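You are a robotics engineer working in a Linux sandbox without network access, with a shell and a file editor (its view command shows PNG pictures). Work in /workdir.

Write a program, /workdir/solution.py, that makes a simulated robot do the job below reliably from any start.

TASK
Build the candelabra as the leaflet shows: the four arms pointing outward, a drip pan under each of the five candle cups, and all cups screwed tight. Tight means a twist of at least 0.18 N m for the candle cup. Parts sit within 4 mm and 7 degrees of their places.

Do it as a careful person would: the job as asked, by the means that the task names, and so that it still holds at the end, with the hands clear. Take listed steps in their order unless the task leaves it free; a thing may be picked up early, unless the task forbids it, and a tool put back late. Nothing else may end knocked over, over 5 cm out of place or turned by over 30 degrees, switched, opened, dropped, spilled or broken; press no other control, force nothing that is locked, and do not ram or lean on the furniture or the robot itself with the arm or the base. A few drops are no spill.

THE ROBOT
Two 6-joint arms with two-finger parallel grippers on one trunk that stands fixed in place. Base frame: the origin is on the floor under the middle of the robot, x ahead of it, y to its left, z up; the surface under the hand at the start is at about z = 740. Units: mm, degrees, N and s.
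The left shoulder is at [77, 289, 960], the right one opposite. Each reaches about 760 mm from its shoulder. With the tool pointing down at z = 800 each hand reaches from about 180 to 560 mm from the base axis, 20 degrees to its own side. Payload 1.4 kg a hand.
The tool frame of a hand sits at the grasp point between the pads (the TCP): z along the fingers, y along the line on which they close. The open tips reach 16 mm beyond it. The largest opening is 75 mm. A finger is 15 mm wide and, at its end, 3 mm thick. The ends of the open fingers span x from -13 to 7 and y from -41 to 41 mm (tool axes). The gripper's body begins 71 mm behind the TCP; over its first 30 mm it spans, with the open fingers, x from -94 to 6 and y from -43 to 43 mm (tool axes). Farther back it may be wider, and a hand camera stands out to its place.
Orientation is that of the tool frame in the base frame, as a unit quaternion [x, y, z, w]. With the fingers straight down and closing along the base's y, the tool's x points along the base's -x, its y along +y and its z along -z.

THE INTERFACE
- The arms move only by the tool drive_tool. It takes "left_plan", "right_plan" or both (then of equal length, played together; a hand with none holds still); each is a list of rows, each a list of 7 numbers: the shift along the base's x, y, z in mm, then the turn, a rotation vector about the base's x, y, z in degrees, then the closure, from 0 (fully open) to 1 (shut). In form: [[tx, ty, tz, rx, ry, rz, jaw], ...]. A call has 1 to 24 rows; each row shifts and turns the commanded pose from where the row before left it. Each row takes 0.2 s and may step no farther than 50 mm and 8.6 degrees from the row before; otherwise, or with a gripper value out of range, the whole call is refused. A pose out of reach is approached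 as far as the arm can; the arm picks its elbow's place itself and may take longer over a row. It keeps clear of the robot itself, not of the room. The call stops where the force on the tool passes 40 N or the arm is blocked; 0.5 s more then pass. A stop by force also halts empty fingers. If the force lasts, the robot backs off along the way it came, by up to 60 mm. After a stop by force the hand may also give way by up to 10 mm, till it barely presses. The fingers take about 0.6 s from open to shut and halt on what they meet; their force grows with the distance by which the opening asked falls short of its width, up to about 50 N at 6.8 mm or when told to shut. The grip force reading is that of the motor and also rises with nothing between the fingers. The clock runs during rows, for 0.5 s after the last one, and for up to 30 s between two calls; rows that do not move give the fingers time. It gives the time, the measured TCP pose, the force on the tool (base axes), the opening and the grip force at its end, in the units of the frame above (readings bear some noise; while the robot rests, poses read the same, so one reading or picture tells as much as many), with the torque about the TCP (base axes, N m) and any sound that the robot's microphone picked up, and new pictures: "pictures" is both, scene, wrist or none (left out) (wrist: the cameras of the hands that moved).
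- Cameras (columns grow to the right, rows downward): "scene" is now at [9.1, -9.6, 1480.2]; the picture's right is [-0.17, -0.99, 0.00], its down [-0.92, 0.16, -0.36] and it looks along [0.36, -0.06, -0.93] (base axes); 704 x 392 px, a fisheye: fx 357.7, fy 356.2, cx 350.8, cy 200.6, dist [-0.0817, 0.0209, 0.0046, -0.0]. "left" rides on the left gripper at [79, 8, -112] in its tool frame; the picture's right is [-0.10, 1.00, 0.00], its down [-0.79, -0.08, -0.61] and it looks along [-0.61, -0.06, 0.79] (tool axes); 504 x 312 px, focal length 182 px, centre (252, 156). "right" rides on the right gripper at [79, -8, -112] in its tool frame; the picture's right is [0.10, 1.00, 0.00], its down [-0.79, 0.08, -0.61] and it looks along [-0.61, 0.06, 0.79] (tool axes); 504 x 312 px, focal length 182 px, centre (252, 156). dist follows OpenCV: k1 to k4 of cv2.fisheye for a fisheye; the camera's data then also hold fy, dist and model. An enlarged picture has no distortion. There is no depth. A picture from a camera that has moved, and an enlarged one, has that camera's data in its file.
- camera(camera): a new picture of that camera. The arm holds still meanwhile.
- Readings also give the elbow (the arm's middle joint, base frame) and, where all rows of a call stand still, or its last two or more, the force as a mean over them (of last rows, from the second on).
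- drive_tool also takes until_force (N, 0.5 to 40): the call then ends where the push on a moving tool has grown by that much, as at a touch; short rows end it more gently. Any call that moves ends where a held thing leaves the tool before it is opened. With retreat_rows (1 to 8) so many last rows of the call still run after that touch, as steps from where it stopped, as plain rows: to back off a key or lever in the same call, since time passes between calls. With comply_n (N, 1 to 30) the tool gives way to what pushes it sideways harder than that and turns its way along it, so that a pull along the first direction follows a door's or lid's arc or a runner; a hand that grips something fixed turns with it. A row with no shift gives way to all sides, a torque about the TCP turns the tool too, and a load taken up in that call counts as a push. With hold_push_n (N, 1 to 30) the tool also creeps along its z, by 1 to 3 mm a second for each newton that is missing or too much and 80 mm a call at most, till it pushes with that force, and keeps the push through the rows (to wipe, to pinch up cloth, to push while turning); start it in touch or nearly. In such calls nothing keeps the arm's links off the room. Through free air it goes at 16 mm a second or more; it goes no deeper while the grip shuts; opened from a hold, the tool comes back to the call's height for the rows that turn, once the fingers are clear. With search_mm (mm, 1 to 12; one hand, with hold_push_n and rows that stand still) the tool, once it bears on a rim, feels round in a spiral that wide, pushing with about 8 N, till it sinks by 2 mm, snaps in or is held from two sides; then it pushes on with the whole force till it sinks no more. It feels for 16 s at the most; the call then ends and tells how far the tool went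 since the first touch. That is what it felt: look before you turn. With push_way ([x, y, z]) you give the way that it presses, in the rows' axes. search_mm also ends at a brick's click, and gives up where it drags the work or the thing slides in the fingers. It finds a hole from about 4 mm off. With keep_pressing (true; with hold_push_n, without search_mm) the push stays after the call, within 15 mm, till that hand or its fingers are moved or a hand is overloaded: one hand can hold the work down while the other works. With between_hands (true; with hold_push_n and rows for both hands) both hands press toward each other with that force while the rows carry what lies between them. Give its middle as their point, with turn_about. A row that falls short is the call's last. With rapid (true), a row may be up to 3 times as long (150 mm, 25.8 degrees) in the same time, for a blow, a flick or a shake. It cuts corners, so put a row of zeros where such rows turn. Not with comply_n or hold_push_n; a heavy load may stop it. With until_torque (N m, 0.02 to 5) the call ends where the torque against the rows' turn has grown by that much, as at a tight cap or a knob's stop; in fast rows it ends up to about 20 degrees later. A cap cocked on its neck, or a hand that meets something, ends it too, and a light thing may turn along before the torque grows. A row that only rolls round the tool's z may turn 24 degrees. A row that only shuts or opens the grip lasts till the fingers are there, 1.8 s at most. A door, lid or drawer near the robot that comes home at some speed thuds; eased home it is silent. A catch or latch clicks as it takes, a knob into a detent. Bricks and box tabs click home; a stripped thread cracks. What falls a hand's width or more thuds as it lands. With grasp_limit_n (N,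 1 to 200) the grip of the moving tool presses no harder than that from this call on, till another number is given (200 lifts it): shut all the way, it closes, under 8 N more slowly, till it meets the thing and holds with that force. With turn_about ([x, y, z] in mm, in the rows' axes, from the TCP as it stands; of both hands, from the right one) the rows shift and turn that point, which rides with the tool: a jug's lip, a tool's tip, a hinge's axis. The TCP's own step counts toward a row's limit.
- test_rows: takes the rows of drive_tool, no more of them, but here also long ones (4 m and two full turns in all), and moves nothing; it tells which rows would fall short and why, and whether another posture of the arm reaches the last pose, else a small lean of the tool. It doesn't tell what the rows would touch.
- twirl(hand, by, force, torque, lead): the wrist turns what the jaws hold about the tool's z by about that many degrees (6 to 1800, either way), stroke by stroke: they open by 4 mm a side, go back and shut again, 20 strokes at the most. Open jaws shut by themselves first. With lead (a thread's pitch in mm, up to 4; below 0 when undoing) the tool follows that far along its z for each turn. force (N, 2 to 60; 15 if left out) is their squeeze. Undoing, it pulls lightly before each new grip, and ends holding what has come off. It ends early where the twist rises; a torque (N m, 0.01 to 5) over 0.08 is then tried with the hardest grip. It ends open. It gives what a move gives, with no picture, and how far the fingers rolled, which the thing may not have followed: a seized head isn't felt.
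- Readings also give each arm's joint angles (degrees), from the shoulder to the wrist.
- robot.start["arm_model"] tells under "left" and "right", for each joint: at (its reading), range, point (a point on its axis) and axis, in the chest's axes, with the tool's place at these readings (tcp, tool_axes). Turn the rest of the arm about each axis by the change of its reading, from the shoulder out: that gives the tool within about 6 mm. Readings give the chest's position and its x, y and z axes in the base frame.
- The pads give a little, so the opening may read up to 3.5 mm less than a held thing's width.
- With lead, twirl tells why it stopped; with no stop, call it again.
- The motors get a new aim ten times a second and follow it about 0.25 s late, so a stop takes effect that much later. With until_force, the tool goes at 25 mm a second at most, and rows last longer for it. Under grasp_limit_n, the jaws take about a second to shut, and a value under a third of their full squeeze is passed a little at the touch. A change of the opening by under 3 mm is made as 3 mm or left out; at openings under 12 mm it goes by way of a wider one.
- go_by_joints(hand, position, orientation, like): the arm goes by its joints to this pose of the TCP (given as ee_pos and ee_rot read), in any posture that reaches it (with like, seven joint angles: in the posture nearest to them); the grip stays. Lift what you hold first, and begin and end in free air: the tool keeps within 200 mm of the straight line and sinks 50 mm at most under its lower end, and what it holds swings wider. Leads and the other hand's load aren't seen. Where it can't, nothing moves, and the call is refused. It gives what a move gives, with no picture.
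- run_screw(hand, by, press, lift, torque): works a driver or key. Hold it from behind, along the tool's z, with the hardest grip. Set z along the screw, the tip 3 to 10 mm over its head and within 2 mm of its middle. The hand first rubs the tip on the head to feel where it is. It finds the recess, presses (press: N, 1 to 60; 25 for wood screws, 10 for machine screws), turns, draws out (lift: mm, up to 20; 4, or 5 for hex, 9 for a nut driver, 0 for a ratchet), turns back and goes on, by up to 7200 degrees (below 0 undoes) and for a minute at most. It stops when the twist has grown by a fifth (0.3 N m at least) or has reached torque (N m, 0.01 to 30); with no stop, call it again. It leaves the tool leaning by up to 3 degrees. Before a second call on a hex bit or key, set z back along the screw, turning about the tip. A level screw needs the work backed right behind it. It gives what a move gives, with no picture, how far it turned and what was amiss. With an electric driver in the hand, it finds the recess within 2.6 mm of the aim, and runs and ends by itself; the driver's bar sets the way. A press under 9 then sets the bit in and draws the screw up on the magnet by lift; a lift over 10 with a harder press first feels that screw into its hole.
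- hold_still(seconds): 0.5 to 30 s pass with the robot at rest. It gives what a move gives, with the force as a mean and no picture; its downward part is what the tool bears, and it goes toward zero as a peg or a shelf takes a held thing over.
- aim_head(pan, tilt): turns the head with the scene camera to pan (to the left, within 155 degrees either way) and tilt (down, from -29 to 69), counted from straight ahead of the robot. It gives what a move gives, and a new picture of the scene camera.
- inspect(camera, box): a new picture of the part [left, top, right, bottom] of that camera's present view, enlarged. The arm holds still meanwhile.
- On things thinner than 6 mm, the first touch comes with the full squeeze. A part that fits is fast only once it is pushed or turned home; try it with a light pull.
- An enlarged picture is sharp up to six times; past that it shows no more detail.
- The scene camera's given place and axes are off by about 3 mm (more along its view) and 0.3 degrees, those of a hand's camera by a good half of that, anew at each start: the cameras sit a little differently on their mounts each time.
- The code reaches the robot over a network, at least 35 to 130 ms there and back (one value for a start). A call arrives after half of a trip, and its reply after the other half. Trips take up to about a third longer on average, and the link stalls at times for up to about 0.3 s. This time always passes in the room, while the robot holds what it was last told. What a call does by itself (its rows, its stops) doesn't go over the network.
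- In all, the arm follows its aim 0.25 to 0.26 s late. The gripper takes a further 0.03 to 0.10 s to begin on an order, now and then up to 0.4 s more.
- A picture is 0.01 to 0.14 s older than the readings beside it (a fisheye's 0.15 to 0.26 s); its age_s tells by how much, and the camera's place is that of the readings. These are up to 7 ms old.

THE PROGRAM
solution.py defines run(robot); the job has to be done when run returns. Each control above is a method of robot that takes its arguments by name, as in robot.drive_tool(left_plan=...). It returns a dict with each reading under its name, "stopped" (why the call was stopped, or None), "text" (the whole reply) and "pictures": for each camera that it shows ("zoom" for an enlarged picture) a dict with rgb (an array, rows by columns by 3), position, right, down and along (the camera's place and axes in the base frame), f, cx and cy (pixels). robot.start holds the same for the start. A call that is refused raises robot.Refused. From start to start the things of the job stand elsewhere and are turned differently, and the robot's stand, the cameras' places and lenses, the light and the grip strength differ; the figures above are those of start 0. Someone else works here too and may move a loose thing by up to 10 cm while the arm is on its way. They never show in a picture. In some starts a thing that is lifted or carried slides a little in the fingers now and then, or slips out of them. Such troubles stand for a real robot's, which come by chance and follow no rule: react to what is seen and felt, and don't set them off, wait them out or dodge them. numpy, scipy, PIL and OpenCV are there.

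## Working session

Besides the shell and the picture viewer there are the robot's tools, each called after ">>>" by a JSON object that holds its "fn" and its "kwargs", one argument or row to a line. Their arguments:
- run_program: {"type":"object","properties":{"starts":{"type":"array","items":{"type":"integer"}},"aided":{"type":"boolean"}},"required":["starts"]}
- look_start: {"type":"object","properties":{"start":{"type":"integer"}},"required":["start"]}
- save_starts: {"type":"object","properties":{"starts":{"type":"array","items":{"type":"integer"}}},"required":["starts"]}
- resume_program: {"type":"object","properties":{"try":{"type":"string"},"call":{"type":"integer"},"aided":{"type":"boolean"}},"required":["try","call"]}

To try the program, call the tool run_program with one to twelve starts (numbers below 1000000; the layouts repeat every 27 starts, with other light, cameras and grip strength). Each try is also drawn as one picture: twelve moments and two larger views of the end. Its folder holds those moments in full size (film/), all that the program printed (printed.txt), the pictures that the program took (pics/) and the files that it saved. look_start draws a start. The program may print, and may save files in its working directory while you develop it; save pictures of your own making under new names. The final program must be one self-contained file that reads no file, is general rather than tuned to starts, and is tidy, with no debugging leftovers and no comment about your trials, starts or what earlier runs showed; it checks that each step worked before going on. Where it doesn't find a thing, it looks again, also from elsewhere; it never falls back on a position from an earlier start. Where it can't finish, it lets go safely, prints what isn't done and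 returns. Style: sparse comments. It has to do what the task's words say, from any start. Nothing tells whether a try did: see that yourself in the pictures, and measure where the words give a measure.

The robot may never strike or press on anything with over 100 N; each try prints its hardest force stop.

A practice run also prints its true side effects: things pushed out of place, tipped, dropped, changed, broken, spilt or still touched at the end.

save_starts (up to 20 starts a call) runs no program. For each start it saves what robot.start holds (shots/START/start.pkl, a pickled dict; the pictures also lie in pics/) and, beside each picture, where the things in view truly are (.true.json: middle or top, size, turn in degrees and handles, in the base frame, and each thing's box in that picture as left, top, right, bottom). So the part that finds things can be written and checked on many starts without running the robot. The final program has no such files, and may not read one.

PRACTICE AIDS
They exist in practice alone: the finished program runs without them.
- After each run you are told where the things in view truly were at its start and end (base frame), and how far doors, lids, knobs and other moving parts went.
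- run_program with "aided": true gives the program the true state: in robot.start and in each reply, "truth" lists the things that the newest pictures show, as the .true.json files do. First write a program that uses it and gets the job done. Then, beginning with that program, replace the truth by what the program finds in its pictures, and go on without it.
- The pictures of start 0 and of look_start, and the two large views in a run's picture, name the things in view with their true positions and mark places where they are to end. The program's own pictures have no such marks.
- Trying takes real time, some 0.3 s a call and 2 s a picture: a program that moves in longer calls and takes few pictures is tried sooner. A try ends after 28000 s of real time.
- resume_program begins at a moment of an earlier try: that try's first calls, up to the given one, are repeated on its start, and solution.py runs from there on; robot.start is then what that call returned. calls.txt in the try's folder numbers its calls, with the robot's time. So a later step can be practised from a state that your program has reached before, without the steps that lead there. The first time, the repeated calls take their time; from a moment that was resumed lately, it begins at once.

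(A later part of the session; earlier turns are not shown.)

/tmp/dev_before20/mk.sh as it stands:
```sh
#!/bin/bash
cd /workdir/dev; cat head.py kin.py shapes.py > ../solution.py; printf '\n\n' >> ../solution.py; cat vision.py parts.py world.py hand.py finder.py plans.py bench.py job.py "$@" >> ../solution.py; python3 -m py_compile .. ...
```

```bash
cd /workdir/dev; cat bench.py
```

```text
AREA = np.array([(x, y, TABLE) for x in (180, 470, 800) for y in (-760, 0, 760)])
PLATFORM = np.mgrid[110:161:50, -415:416:18, 865:894:28].reshape(3, -1).T.astype(float)
HEIGHTS = TABLE + np.array([0, 90, 130, 180, 230, 270, 310, 350])
# Where an idle hand may watch from: bearing, distance and height from the site, and how far it points past it.
POSTS = [(100, 260, 245, 27), (70, 260, 245, 35), (105, 310, 295, 27), (70, 310, 295, 40), (125, 310, 295, 15)]
Route = namedtuple("Route", "lack readings poses gaps", defaults=[None] * 3)


class Failed(Exception):
    pass


def placed(things):
    return [(t.shape, t.pose) for t in things]


def walls(table):
    """Points over the table's far edge, and over its side edges up to the robot."""
    corners = cv2.boxPoints(cv2.minAreaRect(table[:, :2].astype(np.float32)))
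    corners[np.argsort(corners[:, 0])[:2], 0] = 100
    edges = sorted(zip(corners, np.roll(corners, 1, 0)), key=lambda e: e[0][0] + e[1][0])[1:]
    return np.array([(*p, z) for a, b in edges for p in np.linspace(a, b, 36) for z in np.arange(TABLE, TABLE + 330, 35)])


class Space:
    """Tells how far a hand and its load would be from the points and the table."""

    def __init__(self, hand, points):
        self.load = apply(hand.held.local, hand.held.shape.cloud) if hand.held else None
        self.points, self.tree = points, cKDTree(points)

    def gap(self, at, narrow, wide, most=26):
        least = clearance(at, self.points, narrow, wide, most)
        if self.load is None:
            return least
        load = apply(at, self.load)
        return min(least, load[:, 2].min() - TABLE, self.tree.query(load, distance_upper_bound=most)[0].min())


class Bench:
    """The robot and what it knows of the table."""

    def __init__(self, robot):
        self.robot, self.belief, self.things = robot, Belief(), []
        self.hands = [Hand(robot, self.belief, side) for side in ("left", "right")]
        self.head = Body(self.belief, None, camera_pose(robot.start["pictures"]["scene"]), spread(0, 0))
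        self.scene = Camera(robot, self.belief, "scene", self.head, np.eye(4), spread([2.5, 2.5, 4], 0.3))
        self.table, self.leaflet, self.fixtures, self.site = None, None, PLATFORM, np.array([345, 0, TABLE])
        self.foot = None

    def other(self, hand):
        return self.hands[hand is self.hands[0]]

    def loose(self, *kinds):
        return [t for t in self.things if not t.parent and t.kind in (kinds or GRIPS)]

    def inside(self, p):
        """How far a point is within the table's edge."""
        return cv2.pointPolygonTest(self.table[:, :2].astype(np.float32), (float(p[0]), float(p[1])), True)

    def blind(self, points, view):
        return np.any([h.covers(points, view.at[:3, 3], h.camera is view.camera) for h in self.hands], 0)

    def picture(self, camera, points, margin):
        view = camera.view(points, margin)
        view.blind = self.blind
        return view

    def relative(self, body, other, pivot):
        h = body.twist(pivot) - other.twist(pivot)
        return h, h @ self.belief.cov @ h.T

    def match(self, view, body, group, others=(), prior=None, least=0.5):
        """Lays a body's shapes over a picture; a good fit corrects it and the camera."""
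        view.at, pivot = view.camera.pose, body.centre
        h, cov = self.relative(body, view.camera, pivot)
        prior = 1.5 * cov + spread(0.4, 0.4) if prior is None else prior
        fit = locate([view], group, pivot, prior, others)
        fit.good = fit.quality > least and fit.support > 4 and fit.x @ np.linalg.solve(prior, fit.x) < 30
        if fit.good:
            sharp = np.linalg.inv(fit.cov)
            info = sharp - np.linalg.inv(prior)
            # Errors of the shape and of the edges do not average out, least of all in depth.
            trust = 1 / (1 + np.trace(info[:3, :3]) * (0.1 ** 2 + (0.3 / view.scale(pivot)) ** 2) / 2)
            depth = np.r_[pivot - view.at[:3, 3], 0, 0, 0] * 0.2 / max(shape.radius for shape, _ in group)
            damp = trust * np.linalg.inv(np.eye(6) + trust * info @ np.outer(depth, depth))
            self.belief.update(h, damp @ info, damp @ sharp @ fit.x)
        return fit

    def see(self, view, thing, prior=None, least=0.5):
        return self.match(view, thing, placed([thing]), placed(t for t in self.things if t is not thing), prior, least).good

    def work(self):
        return [t for t in self.things if t.built]

    def see_work(self, view):
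        work = self.work()
        return self.match(view, self.foot, placed(work), placed(t for t in self.things if t not in work)).good

    def shake(self):
        """Allows for the work having been jogged."""
        self.foot.loosen(spread([0.6, 0.6, 0], [0, 0, 1.5]))
        for arm in (t for t in self.work() if t.kind == "arm"):
            arm.sit(arm.parent, arm.local)

    def find_work(self, view):
        """Finds anew how the work is turned."""
        if any(t.kind == "arm" for t in self.work()):
            doubt, start = spread([4, 4, 0.5], [0.2, 0.2, 4]), self.foot.local
            turns = [pose(rz(turn), 0) for turn in range(-30, 31, 6)]
            groups = [[(shape, start @ turn @ inv(start) @ t) for shape, t in placed(self.work())] for turn in turns]
            fits = [locate([view], group, self.foot.centre, doubt, (), 1) for group in groups]
            fit, turn = max(zip(fits, turns), key=lambda pair: pair[0].quality)
            if fit.quality > 0.45:
                self.foot.put(None, aligned(fit.move @ start @ turn, UP), doubt)
                self.see_work(view)

    def look(self, camera, thing, margin=10):
        return self.see(self.picture(camera, thing.cloud, margin), thing)

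    def better_pose(self, view, thing, tries):
        """Of the tries, each a pose and a doubt, one that fits the picture clearly better than the first."""
        shape, others = thing.shape, placed(t for t in self.things if t is not thing)
        view.at = view.camera.pose
        fits = [locate([view], [(shape, t)], apply(t, shape.middle), doubt, others, 1) for t, doubt in tries]
        ranks = np.array([fit.quality * min(1, fit.support / 15) for fit in fits])
        best = np.argmax(ranks)
        return (fits[best].move @ tries[best][0], tries[best][1]) if ranks[best] > max(0.55, ranks[0] + 0.04) else None

    def rematch(self, view, thing):
        """Tries the other ways in which a loose thing may rest about its place."""
        by_rack = any(np.linalg.norm(rack.cloud - thing.centre, axis=1).min() < 35 for rack in self.loose("rack"))
        tries = [(pose(rz(turn), [*thing.centre[:2], z]) @ rest, doubt + spread([4, 4, 1], 0)) for kind, rest, doubt, turns in USUAL + ODD
                 if kind == thing.kind for turn in turns for z in (TABLE, TABLE + 18)[:1 + by_rack]]
        if better := self.better_pose(view, thing, [(thing.pose, PROPPED), *tries]):
            thing.put(None, *better)

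    def calibrate(self, hand):
        """Finds how the hand's camera sits from its view of the fingers."""
        group = [(finger(s), hand.pose @ pose(np.eye(3), [0, s * hand.width / 2, 0])) for s in (1, -1)]
        view = hand.camera.view(np.vstack([apply(t, shape.cloud) for shape, t in group]), 2)
        self.match(view, hand, group, least=0.4)

    def furnish(self, table, leaflet):
        self.table, self.leaflet, self.fixtures = table, leaflet, np.vstack([PLATFORM, leaflet, walls(table)])
        for hand in self.hands:
            hand.chain.wall = max(400, (hand.sign * table[:, 1]).max())

    def take_stock(self, view):
        """Checks the known things against a large picture, and adds or moves them to fit it."""
        finder = Finder(view)
        if self.table is None:
            self.furnish(*finder.furniture())
        finder.prepare(self.table, self.leaflet)
        self.find_work(view)
        unseen = [t for t in self.things if not t.parent and not self.see(view, t)]
        gone = [t for t in unseen if finder.gone(t.shape, t.pose)]
        found = finder.search([(t.kind, t.pose) for t in self.things if t not in unseen])
        racks = [s.pose for s in found if s.kind == "rack"] + [t.pose for t in self.loose("rack")]
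        for kind, t, doubt, _ in sorted(found, key=lambda s: -s.rank):
            if kind == "arm" and any((np.abs(apply(inv(r) @ t, SHAPES[kind].cloud)[:, :2]) < [51, 81]).all(1).any() for r in racks):
                doubt = PROPPED
            vague = doubt + spread([30, 30, 0], 0)
            alike = [u for u in unseen if u.kind == kind]
            if sum(u.kind == kind for u in self.things) < COUNTS[kind] and not any(np.linalg.norm(u.pose[:3, 3] - t[:3, 3]) < 30 for u in alike):
                thing = Thing(self.belief, kind, t, vague)
                self.things.append(thing)
            elif alike:
                thing = min(alike, key=lambda u: np.linalg.norm(u.pose[:3, 3] - t[:3, 3]) - 100 * (u in gone))
                unseen.remove(thing)
                thing.put(None, pose(thing.pose[:3, :3], t[:3, 3]) if thing.built else t, vague)
            else:
                continue
            if not self.see(view, thing, doubt, 0.35):
                thing.put(None, thing.local, doubt)
        self.things = [t for t in self.things if t.built or t not in unseen or t not in gone]

    def survey(self):
        for hand in sorted(self.hands, key=lambda h: np.linalg.norm(h.pose[:2, 3] - self.site[:2])):
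            self.retire(hand, hand.home)
        self.head.local = camera_pose(self.robot.aim_head(pan=0, tilt=60)["pictures"]["scene"])
        self.take_stock(self.scene.panorama(AREA, 4))

    def retire(self, hand, post):
        if gap_between(hand.pose, post)[0] > 20:
            other = self.other(hand)
            points = np.vstack([self.obstacles(), other.bulk(other.pose)])
            self.run_along(hand, self.route(hand, post, points, OPEN), OPEN)

    def park(self, hand, busy=(), focus=None):
        """Sends an idle hand to a post clear of the other hand's poses, with a view of the focus past the first of them."""
        def merit(post):
            score = 0.15 * (gap_between(hand.pose, post)[0] < 20) - np.linalg.norm(post[:3, 3] - self.site) / 700
            if focus is None:
                return score
            eye, back = (post @ hand.camera.local)[:3, 3], inv(busy[0])
            hidden = np.any([crossed(hand_planes(20, 45), apply(back, focus), apply(back, eye), 3),
                             *(t.hides(focus, eye) for t in self.work())], 0)
            sideways = abs(busy[0][:3, 1] @ (focus[0] - eye)) / np.linalg.norm(focus[0] - eye)
            return score + (1 - hidden.mean()) * (1 + sideways)

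        clear = []
        for turn, away, height, past in POSTS:
            post = pose(tool_rot(hand.sign * (turn + past - 180), 47), self.site + rz(hand.sign * turn) @ [away, 0, height])
            if hand.chain.room(hand.joints_for(post)) > 5 and hand_gap(post, self.fixtures, 0, OPEN) > 5:
                points = hand.bulk(post)
                clear += [post] * all(hand_gap(at, points, 0, OPEN) > 5 for at in [self.other(hand).pose, *busy])
        self.retire(hand, max(clear, key=merit, default=hand.home))

    def obstacles(self, skip=None):
        return np.vstack([self.fixtures, *(t.cloud for t in self.things if t is not skip)])

    def route(self, hand, goal, points, opening):
        """The lowest clear way to the goal, or else the one that lacks the least room."""
        if not hand.reaches(goal):
            raise Failed("a pose was out of reach")
        end = hand.chain.solve(hand.reading_for(goal))
        start, space, best = hand.pose, Space(hand, points), Route(np.inf)
        widths = sorted([hand.width, opening or hand.width])
        first, last = space.gap(start, hand.width, hand.width), space.gap(goal, *widths)
        outward = [rz(bearing(t[:3, 3] - self.site - 30 * t[:3, 2]))[:, 0] for t in (start, goal)]
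        for (inward, aside), height in itertools.product([(0, 0), (0.12, 0), (0, 45), (0.25, 0)], HEIGHTS):
            up, down = (hand.lifted(t, height, inward, aside * out) for t, out in zip((start, goal), outward))
            stops = [hand.q, *up, *down[::-1], end]
            way = [q for a, b in zip(stops, stops[1:])
                   for q in np.linspace(a, b, int(np.linalg.norm((b - a) / [4.5, 4.5, 5, 8, 8, 8])) + 2)[1:]]
            readings, poses, gaps, lack = [hand.chain.forward(q)[0] for q in way], [], [first], 0
            for i, (q, reading) in enumerate(zip(way, readings)):
                at = shifted(hand.error_basis(q) @ hand.error, reading[:3, 3]) @ reading
                wanted = min(25, first - 3 + 0.15 * gap_between(at, start)[0], last - 3 + 0.15 * gap_between(at, goal)[0])
                poses.append(at)
                gaps.append(space.gap(at, *(widths if i >= len(way) // 3 else [hand.width] * 2)))
                lack = max(lack, wanted - gaps[-1])
                if lack >= best.lack:
                    break
            best = min(best, Route(lack, readings, poses, np.array(gaps)), key=lambda route: route.lack)
            if lack <= 0:
                break
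        return best

    def run_along(self, hand, route, opening):
        """Follows a route, the slower the less room there is."""
        pace = np.interp(ndimage.minimum_filter1d(route.gaps, 4)[1:], [8, 25], [0.2, 1])
        if hand.follow(route.readings, 45 * pace, 8.4 * pace, opening):
            raise Failed("a move was stopped")

    def travel(self, hand, goal, opening=None, onward=()):
        """Goes to the goal, with the other hand clear of the way and of the poses that follow."""
        hand.goal = goal
        route = self.route(hand, goal, self.obstacles(hand.held), opening)
        if route.lack > 10 and route.gaps.min() < 5:
            raise Failed("no way was clear")
        self.park(self.other(hand), [*route.poses, *onward])
        self.run_along(hand, route, opening)
        if not hand.settle(goal, 3, 1.5):
            raise Failed("a hand did not get to its place")

    def plan(self, thing, goals):
        """For each goal the cheapest grasp that serves both here and there."""
        best, families, others = [Plan(np.inf)] * len(goals), grasps(thing), self.obstacles(thing)
        every = np.vstack([others, thing.cloud])
        every = every[np.linalg.norm(every - thing.centre, axis=1) < 420]
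        for hand in sorted(self.hands, key=lambda h: -h.sign * thing.centre[1]):
            for cost, tools, width in families:
                start = cheapest(hand, approach(tools), cost, every, width, False, max(plan.cost for plan in best))
                for k, goal in enumerate(goals if start.opening else ()):
                    end = cheapest(hand, goal.ways @ inv(thing.pose) @ tools[0], start.cost + goal.costs, others, width, True, best[k].cost)
                    if end.opening:
                        best[k] = Plan(end.cost, hand, tools[start.index], width, start.opening, end.index)
        return best

    def ending(self, hand, goal):
        """The best way to the goal for what the hand holds: the thing's last pose, and the opening to let go with."""
        end = cheapest(hand, goal.ways @ inv(hand.held.local), goal.costs, self.obstacles(hand.held), hand.grasped, True, spare=0.1)
        if not end.opening:
            raise Failed(f"the {hand.held.kind} was badly held")
        return goal.ways[end.index, 0], end.opening

    def jog(self, thing, doubt):
        """Allows for a thing having moved; a held one stays midway between the pads."""
        thing.loosen(doubt)
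        for hand in (h for h in self.hands if h.held is thing):
            pinch, across = apply(thing.pose, hand.pinch), np.r_[hand.pose[:3, 1], 0, 0, 0]
            info = np.outer(across, across) / 0.15 ** 2
            self.belief.update(self.relative(thing, hand, pinch)[0], info, info[:, :3] @ (hand.pose[:3, 3] - pinch))

    def holds(self, hand):
        """Finds anew how the thing sits in the fingers."""
        thing = hand.held
        for camera in (hand.camera, self.other(hand).camera, self.scene)[:3 * (hand.width > hand.grasped / 2)]:
            view = self.picture(camera, thing.cloud, 12)
            self.jog(thing, spread(0.7, 1.5))
            if self.see(view, thing, least=0.7):
                return True
            pinch, across = apply(thing.pose, hand.pinch), hand.pose[:3, 1]
            slides = [shifted(np.r_[0, 0, 0, np.radians(turn) * across], pinch) @ thing.pose for turn in range(-32, 33, 8)]
            if better := self.better_pose(view, thing, [(thing.pose, spread(1, 1.5)), *((t, spread(3, 4)) for t in slides)]):
                thing.put(hand, inv(hand.pose) @ better[0], spread(2, 3))
            if self.see(view, thing):
                return True
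        return False

    def check_hold(self, hand):
        if not self.holds(hand):
            raise Failed(f"the {hand.held.kind} slipped")

    def sight_loose(self, hand, thing):
        """Finds a thing and its neighbours from above it."""
        view = self.picture(hand.camera, thing.cloud, 35)
        if thing.pose[2, 2] < 0.9 or not self.see(view, thing):
            thing.loosen(spread([6, 6, 0], [0, 0, 8]))
            if not thing.built:
                self.rematch(view, thing)
            if not self.see(view, thing):
                raise Failed(f"the {thing.kind} was not in its place")
        for near in self.things:
            if near is not thing and not near.parent and np.linalg.norm(near.centre - thing.centre) < 50 + near.shape.radius:
                self.see(view, near)

    def take(self, thing, plan):
        """Shuts the fingers on a thing, guided by the hand's camera."""
        hand, then = plan.hand, thing.pose

        def grasp():
            now = thing.pose
            if thing.shape.round:
                now = aligned(pose(then[:3, :3], now[:3, 3]), now[:3, 2])
            tool = now @ inv(then) @ plan.tool
            if gap_between(tool, plan.tool)[1] > 25 or np.isinf(effort(hand, tool[None, None], 0)):
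                raise Failed(f"the {thing.kind} was turned")
            if hand_gap(tool, self.obstacles(thing), plan.opening, plan.opening) < -0.5:
                raise Failed(f"something was too near the {thing.kind}")
            return tool

        self.travel(hand, standoff(plan.tool), plan.opening, [plan.tool])
        self.sight_loose(hand, thing)
        stopped = hand.move(standoff(grasp(), 45), standoff(grasp(), 18))
        if not self.look(hand.camera, thing, 12):
            self.sight_loose(hand, thing)
        if stopped or hand.move(standoff(grasp(), 14), grasp(), mm=6) or not hand.settle(grasp(), 1.2, 1):
            raise Failed(f"the hand met something by the {thing.kind}")
        local, hand.found = inv(hand.pose) @ thing.pose, thing.pose[:3, :3]
        hand.pinch = apply(inv(thing.pose) @ grasp(), 8 * UP)
        hand.grip(0, grasp_limit_n=200)
        if not -4.5 < hand.width - plan.width < 3:
            hand.grip(plan.opening)
            raise Failed(f"the fingers missed the {thing.kind}")
        thing.put(hand, local, spread([1.2, 1, 1.2], [1.5, 3, 1.5]))
        hand.held, hand.grasped = thing, plan.width

    def pick(self, thing, plan):
        self.take(thing, plan)
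        plan.hand.move(raised(plan.hand.pose, 14), standoff(plan.hand.pose))
        self.check_hold(plan.hand)

    def release(self, hand, opening, rise):
        hand.held = None
        hand.grip(opening)
        hand.move(raised(hand.pose, rise), mm=16)

    def stand(self, hand, opening):
        """Lets go of a thing that rests on the table, and checks that it stays."""
        thing = hand.held
        local = moved(levelled(thing.shape, thing.pose[:3, :3]), [*thing.centre[:2], TABLE])
        thing.put(None, local, ON_TABLE if local[2, 2] > 0.9 else LYING)
        self.release(hand, opening, 50)
        if not self.look(hand.camera, thing, 20):
            raise Failed(f"the {thing.kind} did not stay where it was put")

    def put_down(self, hand, goal):
        """Sets the held thing on the table; by touch alone if it has turned in the fingers."""
        spot, opening = self.ending(hand, goal)
        self.travel(hand, raised(spot, 55) @ inv(hand.held.local))
        if self.holds(hand):
            hand.settle(raised(spot, 6) @ inv(hand.held.local), 1.5, 0.5)
        hand.tare()
        hand.lower(raised(hand.pose, TABLE - 6 - hand.held.cloud[:, 2].min()))
        self.stand(hand, opening)
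```

```bash
cd /workdir/dev; sed -n 1,260p job.py
```

```text
# How much room the building needs round the foot's axis while a part of each kind is still to be fetched.
ELBOW_ROOM = {"stem": 80, "bead": 80, "hub": 80, "arm": 95, "neck": 120, "pan": 120, "cup": 120, "rack": 70}
NUDGES = 1.8 * np.array([0 * X, 0 * X, X, -X, Y, -Y])
PITCH, TIGHT = 1.0, 0.21
AWKWARD, ATTEMPTS, SHOVE = 30, 7, 70
SHUT = np.zeros(7)


def undone(rows):
    """Rows that let go of a cup and turn back."""
    return [np.r_[np.zeros(6), 41], *(-row for row in rows[::-1]), np.zeros(6)]


@contextmanager
def supposed(thing, local):
    kept, thing.local = thing.local, local
    yield
    thing.local = kept


class Job(Bench):
    def __init__(self, robot):
        super().__init__(robot)
        self.seats = []

    def persist(self, step, *arguments):
        """Repeats a step, taking stock anew after each trouble."""
        for attempt in itertools.count():
            try:
                if attempt:
                    self.recover()
                return step(*arguments)
            except (Failed, self.robot.Refused):
                if attempt == ATTEMPTS:
                    raise
                for hand in self.hands:
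                    hand.spurned.append(hand.goal)
                    hand.goal = np.eye(4)

    def empty(self, hand):
        """Sets down what the hand still holds, the way up that it was found."""
        thing = hand.held
        if thing and thing.built:
            self.stand(hand, 30)
        elif thing and hand.width > hand.grasped / 2:
            hand.move(raised(hand.pose, 20))
            self.put_down(hand, self.free_spots(thing, hand.found))
        elif thing:
            hand.held = None
            self.things.remove(thing)

    def recover(self):
        for hand in self.hands:
            self.empty(hand)
        for seat in self.seats:
            if seat.done:
                seat.take(seat.thing, 0)
        self.survey()

    def find(self, kind):
        """The loose parts of a kind; looks again, also from the hands, if there are none."""
        for hand in [None, *self.hands]:
            if self.loose(kind):
                break
            if hand:
                self.park(hand)
                view = hand.camera.panorama(AREA, 3)
                view.blind = self.blind
                self.take_stock(view)
            else:
                self.survey()
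        if not self.loose(kind):
            raise Failed(f"no {kind} was found")
        return self.loose(kind)

    def begin(self):
        self.foot = self.find("foot")[0]
        self.foot.built = True
        self.site = min((np.array([x, y, TABLE]) for x in range(300, 600, 15) for y in range(-105, 106, 15)), key=self.site_cost)
        for hand in self.hands:
            self.park(hand)
            if not self.look(hand.camera, self.foot, 70):
                raise Failed("the foot was not in its place")
            for thing in sorted(self.loose(), key=lambda t: np.linalg.norm(t.centre - self.site - [60, 0, 0]))[:6]:
                self.look(hand.camera, thing, 25)

    def intrudes(self, points, kind, site):
        """Which points are in the way of the foot going to the site, or of the building there."""
        start, p = self.foot.pose[:2, 3] - site[:2], points[:, :2] - site[:2]
        along = np.clip(p @ start / (start @ start + 1e-6), 0, 1)[:, None] * start
        ahead = p @ start < start @ start
        return (np.linalg.norm(p, axis=1) < ELBOW_ROOM[kind]) | ahead & (np.linalg.norm(p - along, axis=1) < 70)

    def in_the_way(self, site):
        return [t for t in self.loose(*ELBOW_ROOM) if self.intrudes(t.cloud, t.kind, site).any()]

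    def site_cost(self, site):
        """Weighs the reach to the far cups against the parts that would have to be moved."""
        reach = max(np.linalg.norm(site[:2] + [54, 54 * h.sign] - h.chain.point[0, :2]) for h in self.hands)
        moves = sum({"rack": 100, "arm": 3}.get(t.kind, 1.2) for t in self.in_the_way(site))
        cramped = max(0, 200 - np.linalg.norm(self.fixtures - site - 100 * UP, axis=1).min()) / 10
        brink = max(0, 68 - self.inside(site)) + max(0, 130 - self.inside(site)) / 35
        return moves + cramped + brink + (max(0, reach - 420) / 32) ** 2 + abs(site[1]) / 80

    def stretch(self, points):
        """How far the points are from where a hand works best."""
        reach = np.min([np.linalg.norm(points[..., :2] - h.chain.point[0, :2], axis=-1) for h in self.hands], 0)
        return np.maximum(np.abs(reach - 350) - 60, 0)

    def free_spots(self, thing, r, away=None):
        """A goal of places, well away from everything else, for the thing to rest that way up."""
        grid = np.mgrid[230:660:20, -520:521:20, TABLE:TABLE + 1].reshape(3, -1).T
        rest = levelled(thing.shape, r)
        radius = np.linalg.norm(apply(rest, thing.shape.cloud)[:, :2], axis=1).max()
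        free = cKDTree(self.obstacles(thing)[:, :2]).query(grid[:, :2])[0] - radius
        fine = (free > 22) & np.array([self.inside(p) > radius + 25 for p in grid])
        for shift in radius * SPINS[::6, :3, 0]:
            fine &= ~self.intrudes(grid + 1.3 * shift, "pan", self.site)
        if away:
            fine &= np.linalg.norm(grid - away.centre, axis=1) > 190
        costs = 150 / np.clip(free, 1, 70) + self.stretch(grid) / 25 + np.linalg.norm(grid - thing.centre, axis=1) / 150
        best = []
        for i in np.flatnonzero(fine)[np.argsort(costs[fine])]:
            if len(best) < 24 and all(np.linalg.norm(grid[i] - grid[k]) > 50 for k in best):
                best.append(i)
        if not best:
            raise Failed("the table had no free spot")
        ways = [[moved(spin @ rest, grid[i] + h * UP) for h in (0, 25, 55)] for i in best for spin in SPINS]
        return Goal(np.array(ways), np.repeat(costs[best], len(SPINS)))

    def clear_away(self, things, away=None):
        """Moves the first of the things that can be taken to a free spot."""
        for thing in things:
            goal = self.free_spots(thing, thing.pose[:3, :3], away)
            plan = self.plan(thing, [goal])[0]
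            if plan.hand:
                self.pick(thing, plan)
                self.put_down(plan.hand, goal)
                return True
        return False

    def pushes(self, thing):
        """Ways to push a thing to where it has more room: a cost, where the fingertips start, and their stroke."""
        cloud, tree, found = thing.cloud - thing.centre * [1, 1, 0], cKDTree(self.obstacles(thing)[:, :2]), []
        tall = cloud[:, 2].max() - TABLE
        gap = min(tree.query(thing.cloud[:, :2])[0].min(), 8) - 2
        for way, side in SPINS[::3, :3, :2].transpose(0, 2, 1):
            gaps = [tree.query((thing.cloud + s * way)[:, :2])[0].min() for s in np.linspace(0, SHOVE, 8)]
            end = thing.centre + SHOVE * way
            if min(gaps) > gap and self.inside(end) > thing.shape.radius + 15:
                cost = (self.stretch(end) - min(gaps[-1], 80) + max(0, 170 - np.linalg.norm(end - self.site))) / 5
                for offset in (0, -0.4 * thing.shape.radius, 0.4 * thing.shape.radius):
                    back = 12 + tall - (cloud[np.abs(cloud @ side - offset) < 16] @ way).min()
                    found.append((cost + abs(offset) / 4, thing.centre + offset * side - back * way, (SHOVE + 8 + tall) * way))
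        return sorted(found, key=lambda push: push[0])

    def shove(self, thing):
        """Pushes a thing along the table with the fingertips."""
        tips = np.array([pose(tool_rot(heading, lean), 0) for heading in TURNS[::2] for lean in (0, 15, 30, 45)])
        tips[:, :3, 3] = [[0, 0, TABLE + 3 - hand_corners(t, 0)[:, 2].min()] - 15 * t[:3, 2] * [1, 1, 0] for t in tips]
        best, others, centre = Plan(np.inf), self.obstacles(thing), thing.centre
        for (cost, start, stroke), hand in itertools.product(self.pushes(thing), self.hands):
            down = approach(moved(tips, start * [1, 1, 0]))
            ways = np.concatenate([down[:, ::-1], moved(down[:, :1], stroke / 2), moved(down, stroke)], 1)
            choice = cheapest(hand, ways, np.full(len(ways), cost), others, 0, False, best.cost)
            if choice.opening:
                best = Plan(choice.cost, hand, ways[choice.index], opening=choice.opening)
        if best.hand:
            self.travel(best.hand, best.tool[0], best.opening, best.tool)
            self.sight_loose(best.hand, thing)
            way = moved(best.tool, (thing.centre - centre) * [1, 1, 0])
            best.hand.move(*way[1:4], mm=8)
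            best.hand.settle(way[3], 1.5)
            best.hand.move(way[5], mm=5, until_force=12)
            best.hand.move(standoff(best.hand.pose))
            thing.put(None, moved(thing.pose, way[5, :3, 3] - way[3, :3, 3]), LYING)
            self.survey()
        return best.hand

    def make_room(self, thing):
        """Moves a neighbour away from a thing that cannot be taken, or else pushes the thing itself."""
        near = sorted((t for t in self.loose() if t is not thing and not t.built), key=lambda t: np.linalg.norm(t.centre - thing.centre))
        near = [t for t in near if np.linalg.norm(t.centre - thing.centre) < 150]
        fallen = thing.pose[2, 2] < 0.9
        if not (fallen and self.shove(thing) or self.clear_away(near, thing) or not fallen and self.shove(thing)):
            raise Failed(f"the {thing.kind} could not be taken")

    def bring_foot(self):
        """Clears the site and slides the foot there by its rod."""
        foot = self.foot
        while things := [t for t in self.in_the_way(self.site) if t.kind != "rack"]:
            if not self.clear_away(things):
                self.make_room(things[0])
        if np.linalg.norm(foot.pose[:3, 3] - self.site) > 18:
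            ways = [[pose(rz(turn) @ foot.pose[:3, :3], self.site + h * UP) for h in (0, 50)] for turn in TURNS]
            goal = Goal(np.array(ways), np.abs(wrapped(TURNS)) / 30)
            plan = self.plan(foot, [goal])[0]
            if not plan.hand:
                raise Failed("the foot could not be reached")
            hand = plan.hand
            self.take(foot, plan)
            start, end = hand.pose, self.ending(hand, goal)[0]
            turn = wrapped(bearing(end[:3, 0]) - bearing(foot.pose[:3, 0]))
            way = [moved(swung(start, foot.pose, s * turn), s * (self.site - foot.pose[:3, 3]) * [1, 1, 0] + 5 * UP)
                   for s in np.linspace(0, 1, 8)]
            hand.tare()
            hand.move(*way, raised(way[-1], -5), mm=8)
            hand.relax()
            self.stand(hand, 30)
            if np.linalg.norm(foot.pose[:3, 3] - self.site) > 25:
                raise Failed("the foot did not get to the site")
        self.site = foot.pose[:3, 3].copy()

    def stopovers(self, thing, r, goal, bound):
        """Free spots for a thing that way up, weighed by how well it could go on from there to the goal."""
        spots, others = self.free_spots(thing, r), self.obstacles(thing)
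        onward, first = np.full(len(spots.costs), np.inf), spots.ways[0, 0]
        with supposed(thing, first):
            families = grasps(thing)
        for hand, (cost, tools, width) in itertools.product(self.hands, families):
            grip = inv(first) @ tools[0]
            end = cheapest(hand, goal.ways @ grip, cost + goal.costs, others, width, True, bound)
            if end.opening:
                onward = np.minimum(onward, end.cost + effort(hand, approach(spots.ways[:, 0] @ grip)))
        if thing.shape.round and first[2, 2] > 0.9:
            onward = onward.reshape(-1, len(SPINS)).min(1).repeat(len(SPINS))
        return spots.ways[np.isfinite(onward)], (spots.costs + onward)[np.isfinite(onward)]

    def relay(self, thing, goal, ups, bound):
        """Sets a thing down, one of these ways up, so that it can be taken for the goal at less than that cost."""
        ways, costs = map(np.concatenate, zip(*(self.stopovers(thing, r, goal, bound) for r in ups)))
        for _ in range(12):
            plan = self.plan(thing, [Goal(ways, costs)])[0] if len(ways) else Plan(np.inf)
            if not plan.hand:
                break
            spot = ways[plan.index, 0]
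            mm, deg = np.array([gap_between(way[0], spot) for way in ways]).T
            with supposed(thing, spot):
                onward = self.plan(thing, [goal])[0].cost
            if onward < bound:
                self.pick(thing, plan)
                self.put_down(plan.hand, Goal(ways[(mm < 25) & (deg < 15)], costs[(mm < 25) & (deg < 15)]))
                return True
            ways, costs = ways[mm > 45], costs[mm > 45]
        return False

    def prepare(self, thing, goal, cost):
        """Moves a thing to where it is easier to take for the goal; a fallen one may first have to be stood up."""
        up, r = np.eye(3), thing.pose[:3, :3]
        if self.relay(thing, goal, [up] if r[2, 2] > 0.9 else [up, r], min(AWKWARD, cost - 5)):
            return True
        side = r if r[2, 2] > -0.8 else resting(thing.kind, [0, 1, 0])[:3, :3]
        return r[2, 2] < 0.9 and cost > 1.5 * AWKWARD and self.relay(thing, self.free_spots(thing, up), [side], 2 * AWKWARD)

    def choose(self, seats):
        """The part, seat and grasp to go on with, so that the other seats stay easy to fill."""
        for _ in range(7):
            things, goals = self.find(seats[0].kind), [seat.goal() for seat in seats]
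```

```bash
cd /workdir/dev; sed -n 260,500p job.py; cat dj.py inj.py
```

```text
            things, goals = self.find(seats[0].kind), [seat.goal() for seat in seats]
            plans = [self.plan(thing, goals) for thing in things]
            costs = np.array([[plan.cost for plan in row] for row in plans])
            i, k = min(zip(*linear_sum_assignment(np.minimum(costs, 60))), key=lambda pair: costs[pair])
            if costs[i, k] < AWKWARD or not self.prepare(things[i], goals[k], costs[i, k]):
                if plans[i][k].hand:
                    return things[i], seats[k], plans[i][k]
                self.make_room(things[i])
        raise Failed(f"no grasp served for a {seats[0].kind}")

    def sight(self, camera, seat, thing=None):
        """Looks at a seat, and in the same picture at a thing by it."""
        view = self.picture(camera, np.vstack([seat.mouth, seat.mouth - 25 * UP, *([thing.cloud] if thing else [])]), 25)
        near = [t for t in self.work() if t is not thing and np.linalg.norm(t.cloud - seat.mouth, axis=1).min() < 22]
        seen = not thing or self.see(view, thing, least=0.56)
        return any([self.see(view, t, least=0.56) for t in sorted(near, key=lambda t: -t.centre[2])]) and seen

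    def measure(self, hand, seat, thing, doubt):
        """Where a thing is by its seat, as seen from two sides; None if it is not seen."""
        self.jog(thing, doubt)
        seen = [self.sight(h.camera, seat, thing) for h in (hand, self.other(hand))]
        if not all(seen):
            seen.append(self.sight(self.scene, seat, thing))
        return seat.offset(thing) if any(seen) else None

    def watch(self, hand, seat, busy):
        """Posts the other hand where it sees the seat, and finds the work with both."""
        focus = np.vstack([seat.mouth + 12 * SPINS[::4, :3, 0] + z * UP for z in (-12, 4, 14)])
        self.park(self.other(hand), busy, focus)
        self.shake()
        points = np.vstack([t.cloud for t in self.work()])
        if not any([self.see_work(self.picture(h.camera, points, 12)) for h in (self.other(hand), hand)]):
            raise Failed("the foot was not in its place")

    def join(self, seat, thing):
        """Takes in that the seat goes along with a thing that is on it."""
        self.shake()
        thing.loosen(spread(0.5, 0.5))
        point = thing.pose[:3, 3]
        info = np.diag([6.0, 6, 0, 0, 0, 0])
        error = np.r_[apply(seat.pose, seat.offset(thing)[1] * UP) - point, 0, 0, 0]
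        self.belief.update(self.relative(thing, seat.parent, point)[0], info, info @ error)

    def insert(self, hand, seat):
        """Brings the held part onto its seat, or as far down the rod as the hand can go."""
        thing = hand.held
        end, opening = self.ending(hand, seat.goal())
        drop, tool = (inv(seat.pose) @ end)[2, 3], end @ inv(thing.local)

        def aim(height, nudge=0):
            t = seat.pose
            r = aligned(tool @ thing.local, t[:3, 2])[:3, :3] if thing.shape.round else t[:3, :3]
            return pose(r, apply(t, height * UP) + nudge) @ inv(thing.local)

        space = Space(hand, self.obstacles(thing))
        lookouts = [aim(seat.entry + up, out * seat.pose[:3, 0]) for up in (30, 45, 60, 75) for out in (0, 14)]
        lookouts = [t for t in lookouts if hand.reaches(raised(t, 6))] or [aim(seat.entry + 20)]
        self.travel(hand, max(lookouts, key=lambda t: space.gap(t, hand.width, hand.width, 17)), None, [tool])
        self.check_hold(hand)
        turns = (0, 25, 50) if seat.kind == "cup" else (0,)
        self.watch(hand, seat, [aim(seat.entry + 7), *(swung(tool, end, -turn) for turn in turns)])
        self.sight(hand.camera, seat)
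        hand.move(aim(seat.entry + 25), aim(seat.entry + 7))
        for nudge in NUDGES:
            hand.settle(aim(seat.entry + 7), 1.5)
            self.check_hold(hand)
            if not self.measure(hand, seat, thing, spread(0.3, 0.5)):
                continue
            hand.move(aim(seat.entry + 3, nudge))
            hand.tare()
            hand.lower(aim(max(seat.entry - 6.5, seat.rest - 0.2), nudge), circles=(2, 2.8, 3.6))
            self.shake()
            offset = self.measure(hand, seat, thing, spread(1, 2))
            if hand.width < hand.grasped / 2:
                return opening
            if offset and offset[0] < (2.2 if seat.rest else 4.5) and offset[1] < max(seat.entry - 4, seat.rest + 1.3):
                hand.lower(raised(hand.pose, (drop if drop > 1 else seat.rest - 3) - offset[1]), 6 if seat.kind == "arm" else 3.5)
                self.join(seat, thing)
                return opening
            hand.relax()
            hand.move(raised(hand.pose, seat.entry + 14 - seat.offset(thing)[1]))
            self.shake()
        raise Failed(f"the {thing.kind} would not go on")

    def seated(self, hand, seat, low, high):
        """Whether the seat's thing is seen on it, between these heights."""
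        self.shake()
        offset = self.measure(hand, seat, seat.thing, spread([0.5, 0.5, 3], 1.5))
        fine = offset and offset[0] < 2.5 and low < offset[1] < high and offset[2] < 7
        seat.take(seat.thing, np.clip(offset[1], 0, seat.rest) if fine else seat.rest)
        return fine

    def mount(self, seats):
        """Puts a part on one of the seats, lets go and checks that it is there."""
        thing, seat, plan = self.choose(seats)
        hand = plan.hand
        self.pick(thing, plan)
        opening = self.insert(hand, seat)
        if seat.kind == "cup":
            hand.move(*(raised(swung(hand.pose, seat.pose, -deg), -0.5) for deg in range(10, 51, 10)), deg=10, rapid=True)
        rise = np.clip(seat.entry + 30 - seat.offset(thing)[1], 32, 110)
        seat.take(thing, seat.rest)
        self.release(hand, opening, rise)
        if not self.seated(hand, seat, -3, seat.rest + 2.5):
            raise Failed(f"the {thing.kind} was not seen on its seat")
        return seat

    def confirm(self, seat):
        """Looks again, from all sides, at a part that should be on its seat, and forgets it if it is not."""
        for hand in self.hands:
            self.park(hand)
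        self.watch(self.hands[0], seat, [self.hands[0].pose])
        self.sight(self.scene, seat, seat.thing)
        if not self.seated(self.hands[0], seat, -3, seat.rest + 3):
            self.things.remove(seat.thing)
            seat.thing = None
            raise Failed(f"a {seat.kind} was not on its seat")

    def stroke(self, cup):
        """The hand and the tool poses for the longest clear turn of a cup."""
        best, points = (-np.inf, None, None), self.obstacles(cup)
        for hand, lean in itertools.product(self.hands, range(10, 41, 5)):
            first = grasp_pose(apply(cup.pose, 25 * UP), 12, aligned(np.eye(4), cup.pose[:3, 2])[:3, 1], lean)
            tools = np.array([swung(first, cup.pose, -turn) for turn in TURNS])
            fine = (hand.chain.room(hand.joints_for(tools)) > 3) & (hand.chain.room(hand.joints_for(standoff(tools, 40))) > -3)
            fine[fine] = [clearance(t, points, 29, 42) > 3 for t in tools[fine]]
            for i in np.flatnonzero(fine):
                span = 10 * (np.argmin(np.r_[np.roll(fine, -i)[:18], False]) - 1)
                score = span - 1.5 * lean - 20 * (gap_between(hand.pose, cup.pose)[0] > 150)
                if span >= 40 and score > best[0]:
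                    best = score, hand, [swung(tools[i], cup.pose, -turn) for turn in np.linspace(0, span, span // 24 + 2)]
        if not best[1]:
            raise Failed("no hand could turn a cup")
        return best[1:]

    def screw(self, seat):
        """Turns a cup down stroke by stroke and tightens it."""
        cup = seat.thing
        hand, tools = self.stroke(cup)
        centre, middle, readings = cup.centre, len(tools) // 2, []
        self.travel(hand, standoff(tools[middle], 40), 42, tools)
        self.watch(hand, seat, [tools[middle], *tools])
        if not self.measure(hand, seat, cup, spread([0, 0, 1.5], 0)):
            raise Failed("a cup was not in its place")
        hand.move(*(moved(t, cup.centre - centre) for t in tools[middle:-1]), deg=8)
        for tool in tools[::-1]:
            hand.move(moved(tool, cup.centre - centre), deg=8)
            self.look(hand.camera, cup)
            readings.insert(0, hand.reading_for(moved(tool, cup.centre - centre)))
        hand.follow(readings[:1], 8, 4)
        rows = [row_between(a, b) for a, b in zip(readings, readings[1:])]
        tight = self.drive(hand, rows, seat.offset(cup)[1])
        hand.move(*(pose(t[:3, :3], hand.pose[:3, 3] + t[:3, 3] - tools[0][:3, 3]) for t in tools[1:middle + 1]), deg=8)
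        hand.move(standoff(hand.pose, 45))
        seat.take(cup, 0)
        if not self.seated(hand, seat, -2.5, 1.8) or not tight:
            raise Failed("a cup was not tight")

    def drive(self, hand, rows, height):
        """Works the stroke from its start till the cup is tight; ends there, open."""
        span, back, squeeze = abs(np.sum(rows, 0)[5]), [], 40
        sink = np.r_[0, 0, -PITCH * span / 360, 0, 0, 0]
        for turned_by in np.arange(span, 360 * (height + 3) / PITCH + span, span):
            if hand.play([*back, SHUT, rows[0] + sink, *rows[1:]], rapid=True, grasp_limit_n=24):
                raise Failed("a stroke was stopped")
            back, left = undone(rows), height - PITCH * turned_by / 360
            if left < 1.2 and hand.torque[2] > 0.1 or left < -1:
                hand.play([*back, SHUT], rapid=True, grasp_limit_n=squeeze)
                twist = self.tighten(hand, rows, 5 if squeeze < 50 else 8)
                if twist > TIGHT + 0.05 * (squeeze < 50):
                    return True
                back, squeeze = [], 60 if twist > 0.1 else squeeze
        hand.play(back, rapid=True)
        return False

    def tighten(self, hand, rows, most):
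        """Turns the gripped cup in small steps, and tells by how much the twist passed that of the free hand."""
        steps, loaded, free = [row / 4 for row in rows for _ in range(4)], [0, 0], []
        while len(loaded) < min(most + 2, len(steps)) and sorted(loaded)[-2] < TIGHT + 0.09:
            hand.play([steps[len(loaded) - 2]])
            loaded.append(hand.torque[2])
        hand.grip(41)
        for step in steps[len(loaded) - 2:len(loaded)]:
            hand.play([step])
            free.append(hand.torque[2])
        hand.play(undone(steps[:len(loaded)])[1:], rapid=True)
        self.record = loaded, free
        return sorted(loaded)[-2] - np.mean(free)

    def advance(self, seats):
        """Finishes one more of the seats."""
        begun = [seat for seat in seats if seat.thing and not seat.done]
        if begun:
            self.confirm(begun[0])
        seat = begun[0] if begun else self.mount([seat for seat in seats if not seat.done])
        if seat.kind == "cup":
            self.screw(seat)
        seat.done = True

    def fill(self, kind, places):
        """Fills seats, each given by its parent, its pose there and its entry."""
        seats = [Seat(kind, *place) for place in places]
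        self.seats += seats
        for _ in seats:
            self.persist(self.advance, seats)
        return [seat.thing for seat in seats]

    def thread(self, kind, height):
        return self.fill(kind, [(self.foot, raised(np.eye(4), height), ROD - height)])[0]

    def build(self):
        for hand in self.hands:
            self.calibrate(hand)
        self.persist(self.begin)
        self.persist(self.bring_foot)
        self.thread("stem", 34)
        self.thread("bead", 79)
        hub = self.thread("hub", 97)
        arms = self.fill("arm", [(hub, spin @ pose(np.eye(3), [SOCKET, 0, 2]), 24) for spin in SPINS[::9]])
        self.thread("neck", 130.4)
        self.thread("pan", 166.4)
        self.thread("cup", 171.1)
        for kind, height in (("pan", 40), ("cup", 44.7)):
            self.fill(kind, [(arm, pose(np.eye(3), [STUD, 0, height]), 52 - height) for arm in arms])


def run(robot):
    job = Job(robot)
    try:
        job.build()
    except (Failed, robot.Refused) as error:
        built = [t.kind for t in job.things if t.built]
        missing = ", ".join(f"{n - built.count(kind)} {kind}" for kind, n in COUNTS.items() if kind in GRIPS and built.count(kind) < n)
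        print(f"Not done: {error}. Not mounted: {missing or 'nothing'}.")
    for hand in job.hands:
        try:
            job.empty(hand)
            job.park(hand)
        except (Failed, robot.Refused) as error:
            print(f"The {hand.side} hand is not parked: {error}.")
import traceback
DBG=open('dbg.txt','w'); _print=builtins.print
def print(*a): _print(*a,file=DBG,flush=True)
_Job=Job
class Cap(Exception): pass
class Job(_Job):
    def say(s,*a): print('%d t%.0f'%(s.robot.n,s.robot.clock),*a)
    def match(s,view,body,group,others=(),prior=None,least=.5):
        f=_Job.match(s,view,body,group,others,prior,least)
        print('     m',s.robot.n,view.camera.name,getattr(body,'kind','fingers')+'+'*(len(group)>1),'q%.2f n%.0f'%(f.quality,f.support),f.x[:3],np.degrees(f.x[3:]),'' if f.good else 'BAD')
        if s.robot.n>s.robot.left:
            view.im=draw(view,[(a,f.move@b) for a,b in group] if not f.good else [(a,body.pose@inv(group[0][1])@b) for a,b in group] if len(group)==1 else [(a,f.move@b) for a,b in group],others,getattr(view,'im',None),col=(0,0,255) if f.good else (255,0,255)) if not f.good or len(group)>1 else (setattr(view,'at',view.camera.pose) or draw(view,[(body.shape,body.pose)],others,getattr(view,'im',None)))
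            cv2.imwrite('v%04d.jpg'%s.robot.n,view.im,[1,85])
        return f
    def persist(s,step,*a):
        def f(*a):
            if len(s.notes)>11 or s.robot.n>2100 or time.time()-T0>6500: raise Cap()
            try: return step(*a)
            except (Failed,s.robot.Refused) as e: s.say('TROUBLE',str(e)[:200],[f.name for f in traceback.extract_tb(e.__traceback__)][1:]); s.notes.append('%d %s'%(s.robot.n,str(e)[:40])); raise
        return _Job.persist(s,f,*a)
    notes=[]
    def recover(s):
        try: _Job.recover(s)
        except Failed as e: s.say('TROUBLE in recover',e,[f.name for f in traceback.extract_tb(e.__traceback__)][1:]); raise
    def take_stock(s,v):
        _Job.take_stock(s,v); s.say('stock',[(t.kind,*t.centre.round().astype(int).tolist(),round(float(t.pose[2,2]),2)) for t in s.things if not t.parent])
    def begin(s): _Job.begin(s); s.say('site',s.site,[h.error[:6].round(1) for h in s.hands])
    def take(s,t,p):
        s.say('TAKE',t.kind,t.centre.round(),'%.2f'%t.pose[2,2],p.hand.side,'lean %.0f head %.0f cost %.1f open %.0f'%(np.degrees(np.arccos(-p.tool[2,2])),bearing(p.tool[:3,1])-90,p.cost,p.opening))
        try: _Job.take(s,t,p)
        finally: s.say('  width',p.hand.width,p.width,p.hand.force)
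    def rematch(s,v,t):
        a=t.pose; _Job.rematch(s,v,t); s.say('  rematch',t.kind,gap_between(a,t.pose))
    def travel(s,h,g,*a):
        print('     travel',h.side,g[:3,3].round()); _Job.travel(s,h,g,*a)
    def retire(s,h,p):
        if gap_between(h.pose,p)[0]>20: print('     post',h.side,(p[:3,3]-s.site).round())
        _Job.retire(s,h,p)
    def shove(s,t):
        s.say('SHOVE',t.kind,t.centre.round(),'%.2f'%t.pose[2,2]); return _Job.shove(s,t)
    def better_pose(s,v,t,tries):
        b=_Job.better_pose(s,v,t,tries); print('     better',t.kind,gap_between(b[0],t.pose) if b else None); return b
    def confirm(s,seat): s.say('CONFIRM',seat.kind); _Job.confirm(s,seat)
    def put_down(s,h,g): s.say('PUT',h.held.kind); _Job.put_down(s,h,g)
    def measure(s,h,seat,t,d):
        o=_Job.measure(s,h,seat,t,d); c=s.relative(t,seat.parent,t.pose[:3,3])[1]
        s.say('  measure',np.array(o) if o else None,seat.pose[:3,:3]@(inv(seat.pose)@t.pose)[:3,3],'sd',np.sqrt(np.diag(c)[:3]),'F',h.force,'w',h.width); return o
    def insert(s,h,seat):
        s.say('INSERT',seat.kind,seat.pose[:3,3].round()); h.seat=seat
        try: return _Job.insert(s,h,seat)
        finally: s.say('  inserted',np.array(seat.offset(h.held)),h.force); h.seat=None
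    def stroke(s,c):
        h,T=_Job.stroke(s,c); s.say('SCREW',h.side,'lean %.0f span %.0f'%(np.degrees(np.arccos(-T[0][2,2])),gap_between(T[0],T[1])[1]*(len(T)-1))); return h,T
    def drive(s,h,rows,height):
        r=_Job.drive(s,h,rows,height); s.say('  drive',r,'h %.1f'%height,*map(np.array,s.record)); return r
_play=Hand.play
def play(s,rows,**k):
    if len(rows)==17 and not k and getattr(s,'seat',None): print('     CIRCLE')
    r=_play(s,rows,**k); seat=getattr(s,'seat',None)
    print('     p',s.robot.n,s.side[0],len(rows),s.pose[:3,3].round(1),'st',s.strain.round(1),'F',s.force,'T',s.torque[2],'w',s.width,'el %.0f'%s.q[2],*(['off',seat.pose[:3,:3]@(inv(seat.pose)@s.held.pose)[:3,3]] if seat and s.held else []))
    return r
Hand.play=play
_run=run
def run(robot):
    robot=Rec(robot)
    try: _run(robot)
    except Cap: print('CAP'); _print('CAP')
    except Exception: print(traceback.format_exc()); _print('CRASH')
    finally:
        dump(); _print('calls',robot.n,'clock %.0f'%robot.clock,len(Job.notes),'troubles')
_J2=Job
class Job(_J2):
    todo=None
    def pick(s,t,p):
        _J2.pick(s,t,p)
        if s.todo is None:
            s.rng=np.random.default_rng(int(abs(s.robot.start['left_ee_pos'][0])*10)); s.todo=['arm',*s.rng.choice(['stem','neck','hub','bead'],1),*s.rng.choice(['cup','pan'],1)]; s.shoved=False
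        if t.kind in s.todo and s.foot.pose[:3,3].round(-1).tolist()==s.site.round(-1).tolist() and s.inside(t.centre)>110 and (t.kind!='arm' or len(s.work())>4):
            s.todo.remove(t.kind); h=p.hand; s.say('INJECT',t.kind,t.centre.round())
            g=raised(h.pose,25); ax=t.pose[:3,0] if t.kind=='arm' else h.pose[:3,1]
            for a in (35,-35,20,-20,0):
                e=shifted(np.r_[0,0,0,np.radians(a)*ax],t.centre+25*UP)@g
                if h.chain.room(h.joints_for(e))>3 and clearance(e,s.obstacles(t),0,75)>6: break
            h.move(g,e); h.grip(h.width+20); h.held=None; s.things.remove(t); h.move(raised(h.pose,20))
            raise Failed('injected')
    def choose(s,seats):
        for t in s.loose(seats[0].kind):
            if t.pose[2,2]<.9 and s.todo is not None and not s.shoved: s.shoved=True; s.shove(t); break
        return _J2.choose(s,seats)
```

```bash
cd /workdir/dev; ./mk.sh rec.py dj.py inj.py; wc -l ../solution.py; cat rec.py sh.sh; ls ../runs | tail -5
```

```text
2187 ../solution.py


import pickle, time, json, builtins
TM=[]; T0=time.time(); REPLAY=None
def seq(fn):
    with open(fn,'rb') as f:
        while True:
            try: yield pickle.load(f)
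            except EOFError: return
def strip(r):
    r=dict(r); r['pictures']={k:{a:(b if a!='rgb' else cv2.imencode('.png',b[...,::-1])[1]) for a,b in p.items()} for k,p in (r.get('pictures') or {}).items()}; return r
def unstrip(r):
    r=dict(r); r['pictures']={k:{a:(b if a!='rgb' else cv2.imdecode(b,1)[...,::-1].copy()) for a,b in p.items()} for k,p in r['pictures'].items()}; return r
class Rec:
    def __init__(s,robot):
        s.r=robot; s.Refused=robot.Refused; s.n=0; s.clock=0; s.f=open('log.seq','wb'); s.left=0; s.start=robot.start
        if REPLAY: s.old=seq('/workdir/runs/%s/log.seq'%REPLAY[0]); s.left=REPLAY[1]; s.start=unstrip(next(s.old)[2])
        pickle.dump(('start',{},strip(s.start)),s.f)
    def __getattr__(s,name):
        def g(**kw):
            t0=time.time(); c0=s.clock
            if s.n<s.left:
                e=next(s.old); r=unstrip(e[2]); assert e[0]==name,(s.n,name,e[0])
            else: r=getattr(s.r,name)(**kw); TM.append((name,time.time()-t0,r.get('clock',c0)-c0))
            s.n+=1; s.clock=r.get('clock',s.clock); s.last=r; pickle.dump((name,kw,strip(r)),s.f); s.f.flush()
            if r.get('stopped'): print('   STOP',s.n,name,r['stopped'][:150])
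            if 'heard' in r: print('   HEARD',s.n,r['heard'])
            return r
        return g
def dump():
    print('real %.0f cpu %.0f'%(time.time()-T0,time.process_time()),{n:(sum(a==n for a,_,_ in TM),round(sum(b for a,b,_ in TM if a==n)),round(sum(c for a,_,c in TM if a==n))) for n in {a for a,_,_ in TM}})
np.set_printoptions(suppress=True,precision=2,linewidth=170)
def draw(view,group,others=(),im=None,k=1.0,col=(0,0,255)):
    if im is None: im=cv2.resize(view.rgb[...,::-1],None,fx=k,fy=k,interpolation=cv2.INTER_CUBIC)
    p,d,l=view.edges(group,others)
    for a,b in zip(view.project(p-d*l[:,None]*.25),view.project(p+d*l[:,None]*.25)):
        cv2.line(im,tuple(int(v) for v in ((a+.5)*k-.5)*16),tuple(int(v) for v in ((b+.5)*k-.5)*16),col,1,cv2.LINE_AA,4)
    return im
#!/bin/bash
awk -v a=$2 -v b=$3 '{n=($1=="m"||$1=="p")?$2:$1+0; if(n>0)c=n; if(c>=a&&c<=b)print}' /workdir/runs/$1/dbg.txt | cut -c1-170
020_start11
020_start3
020_start5
020_start7
020_start9
```

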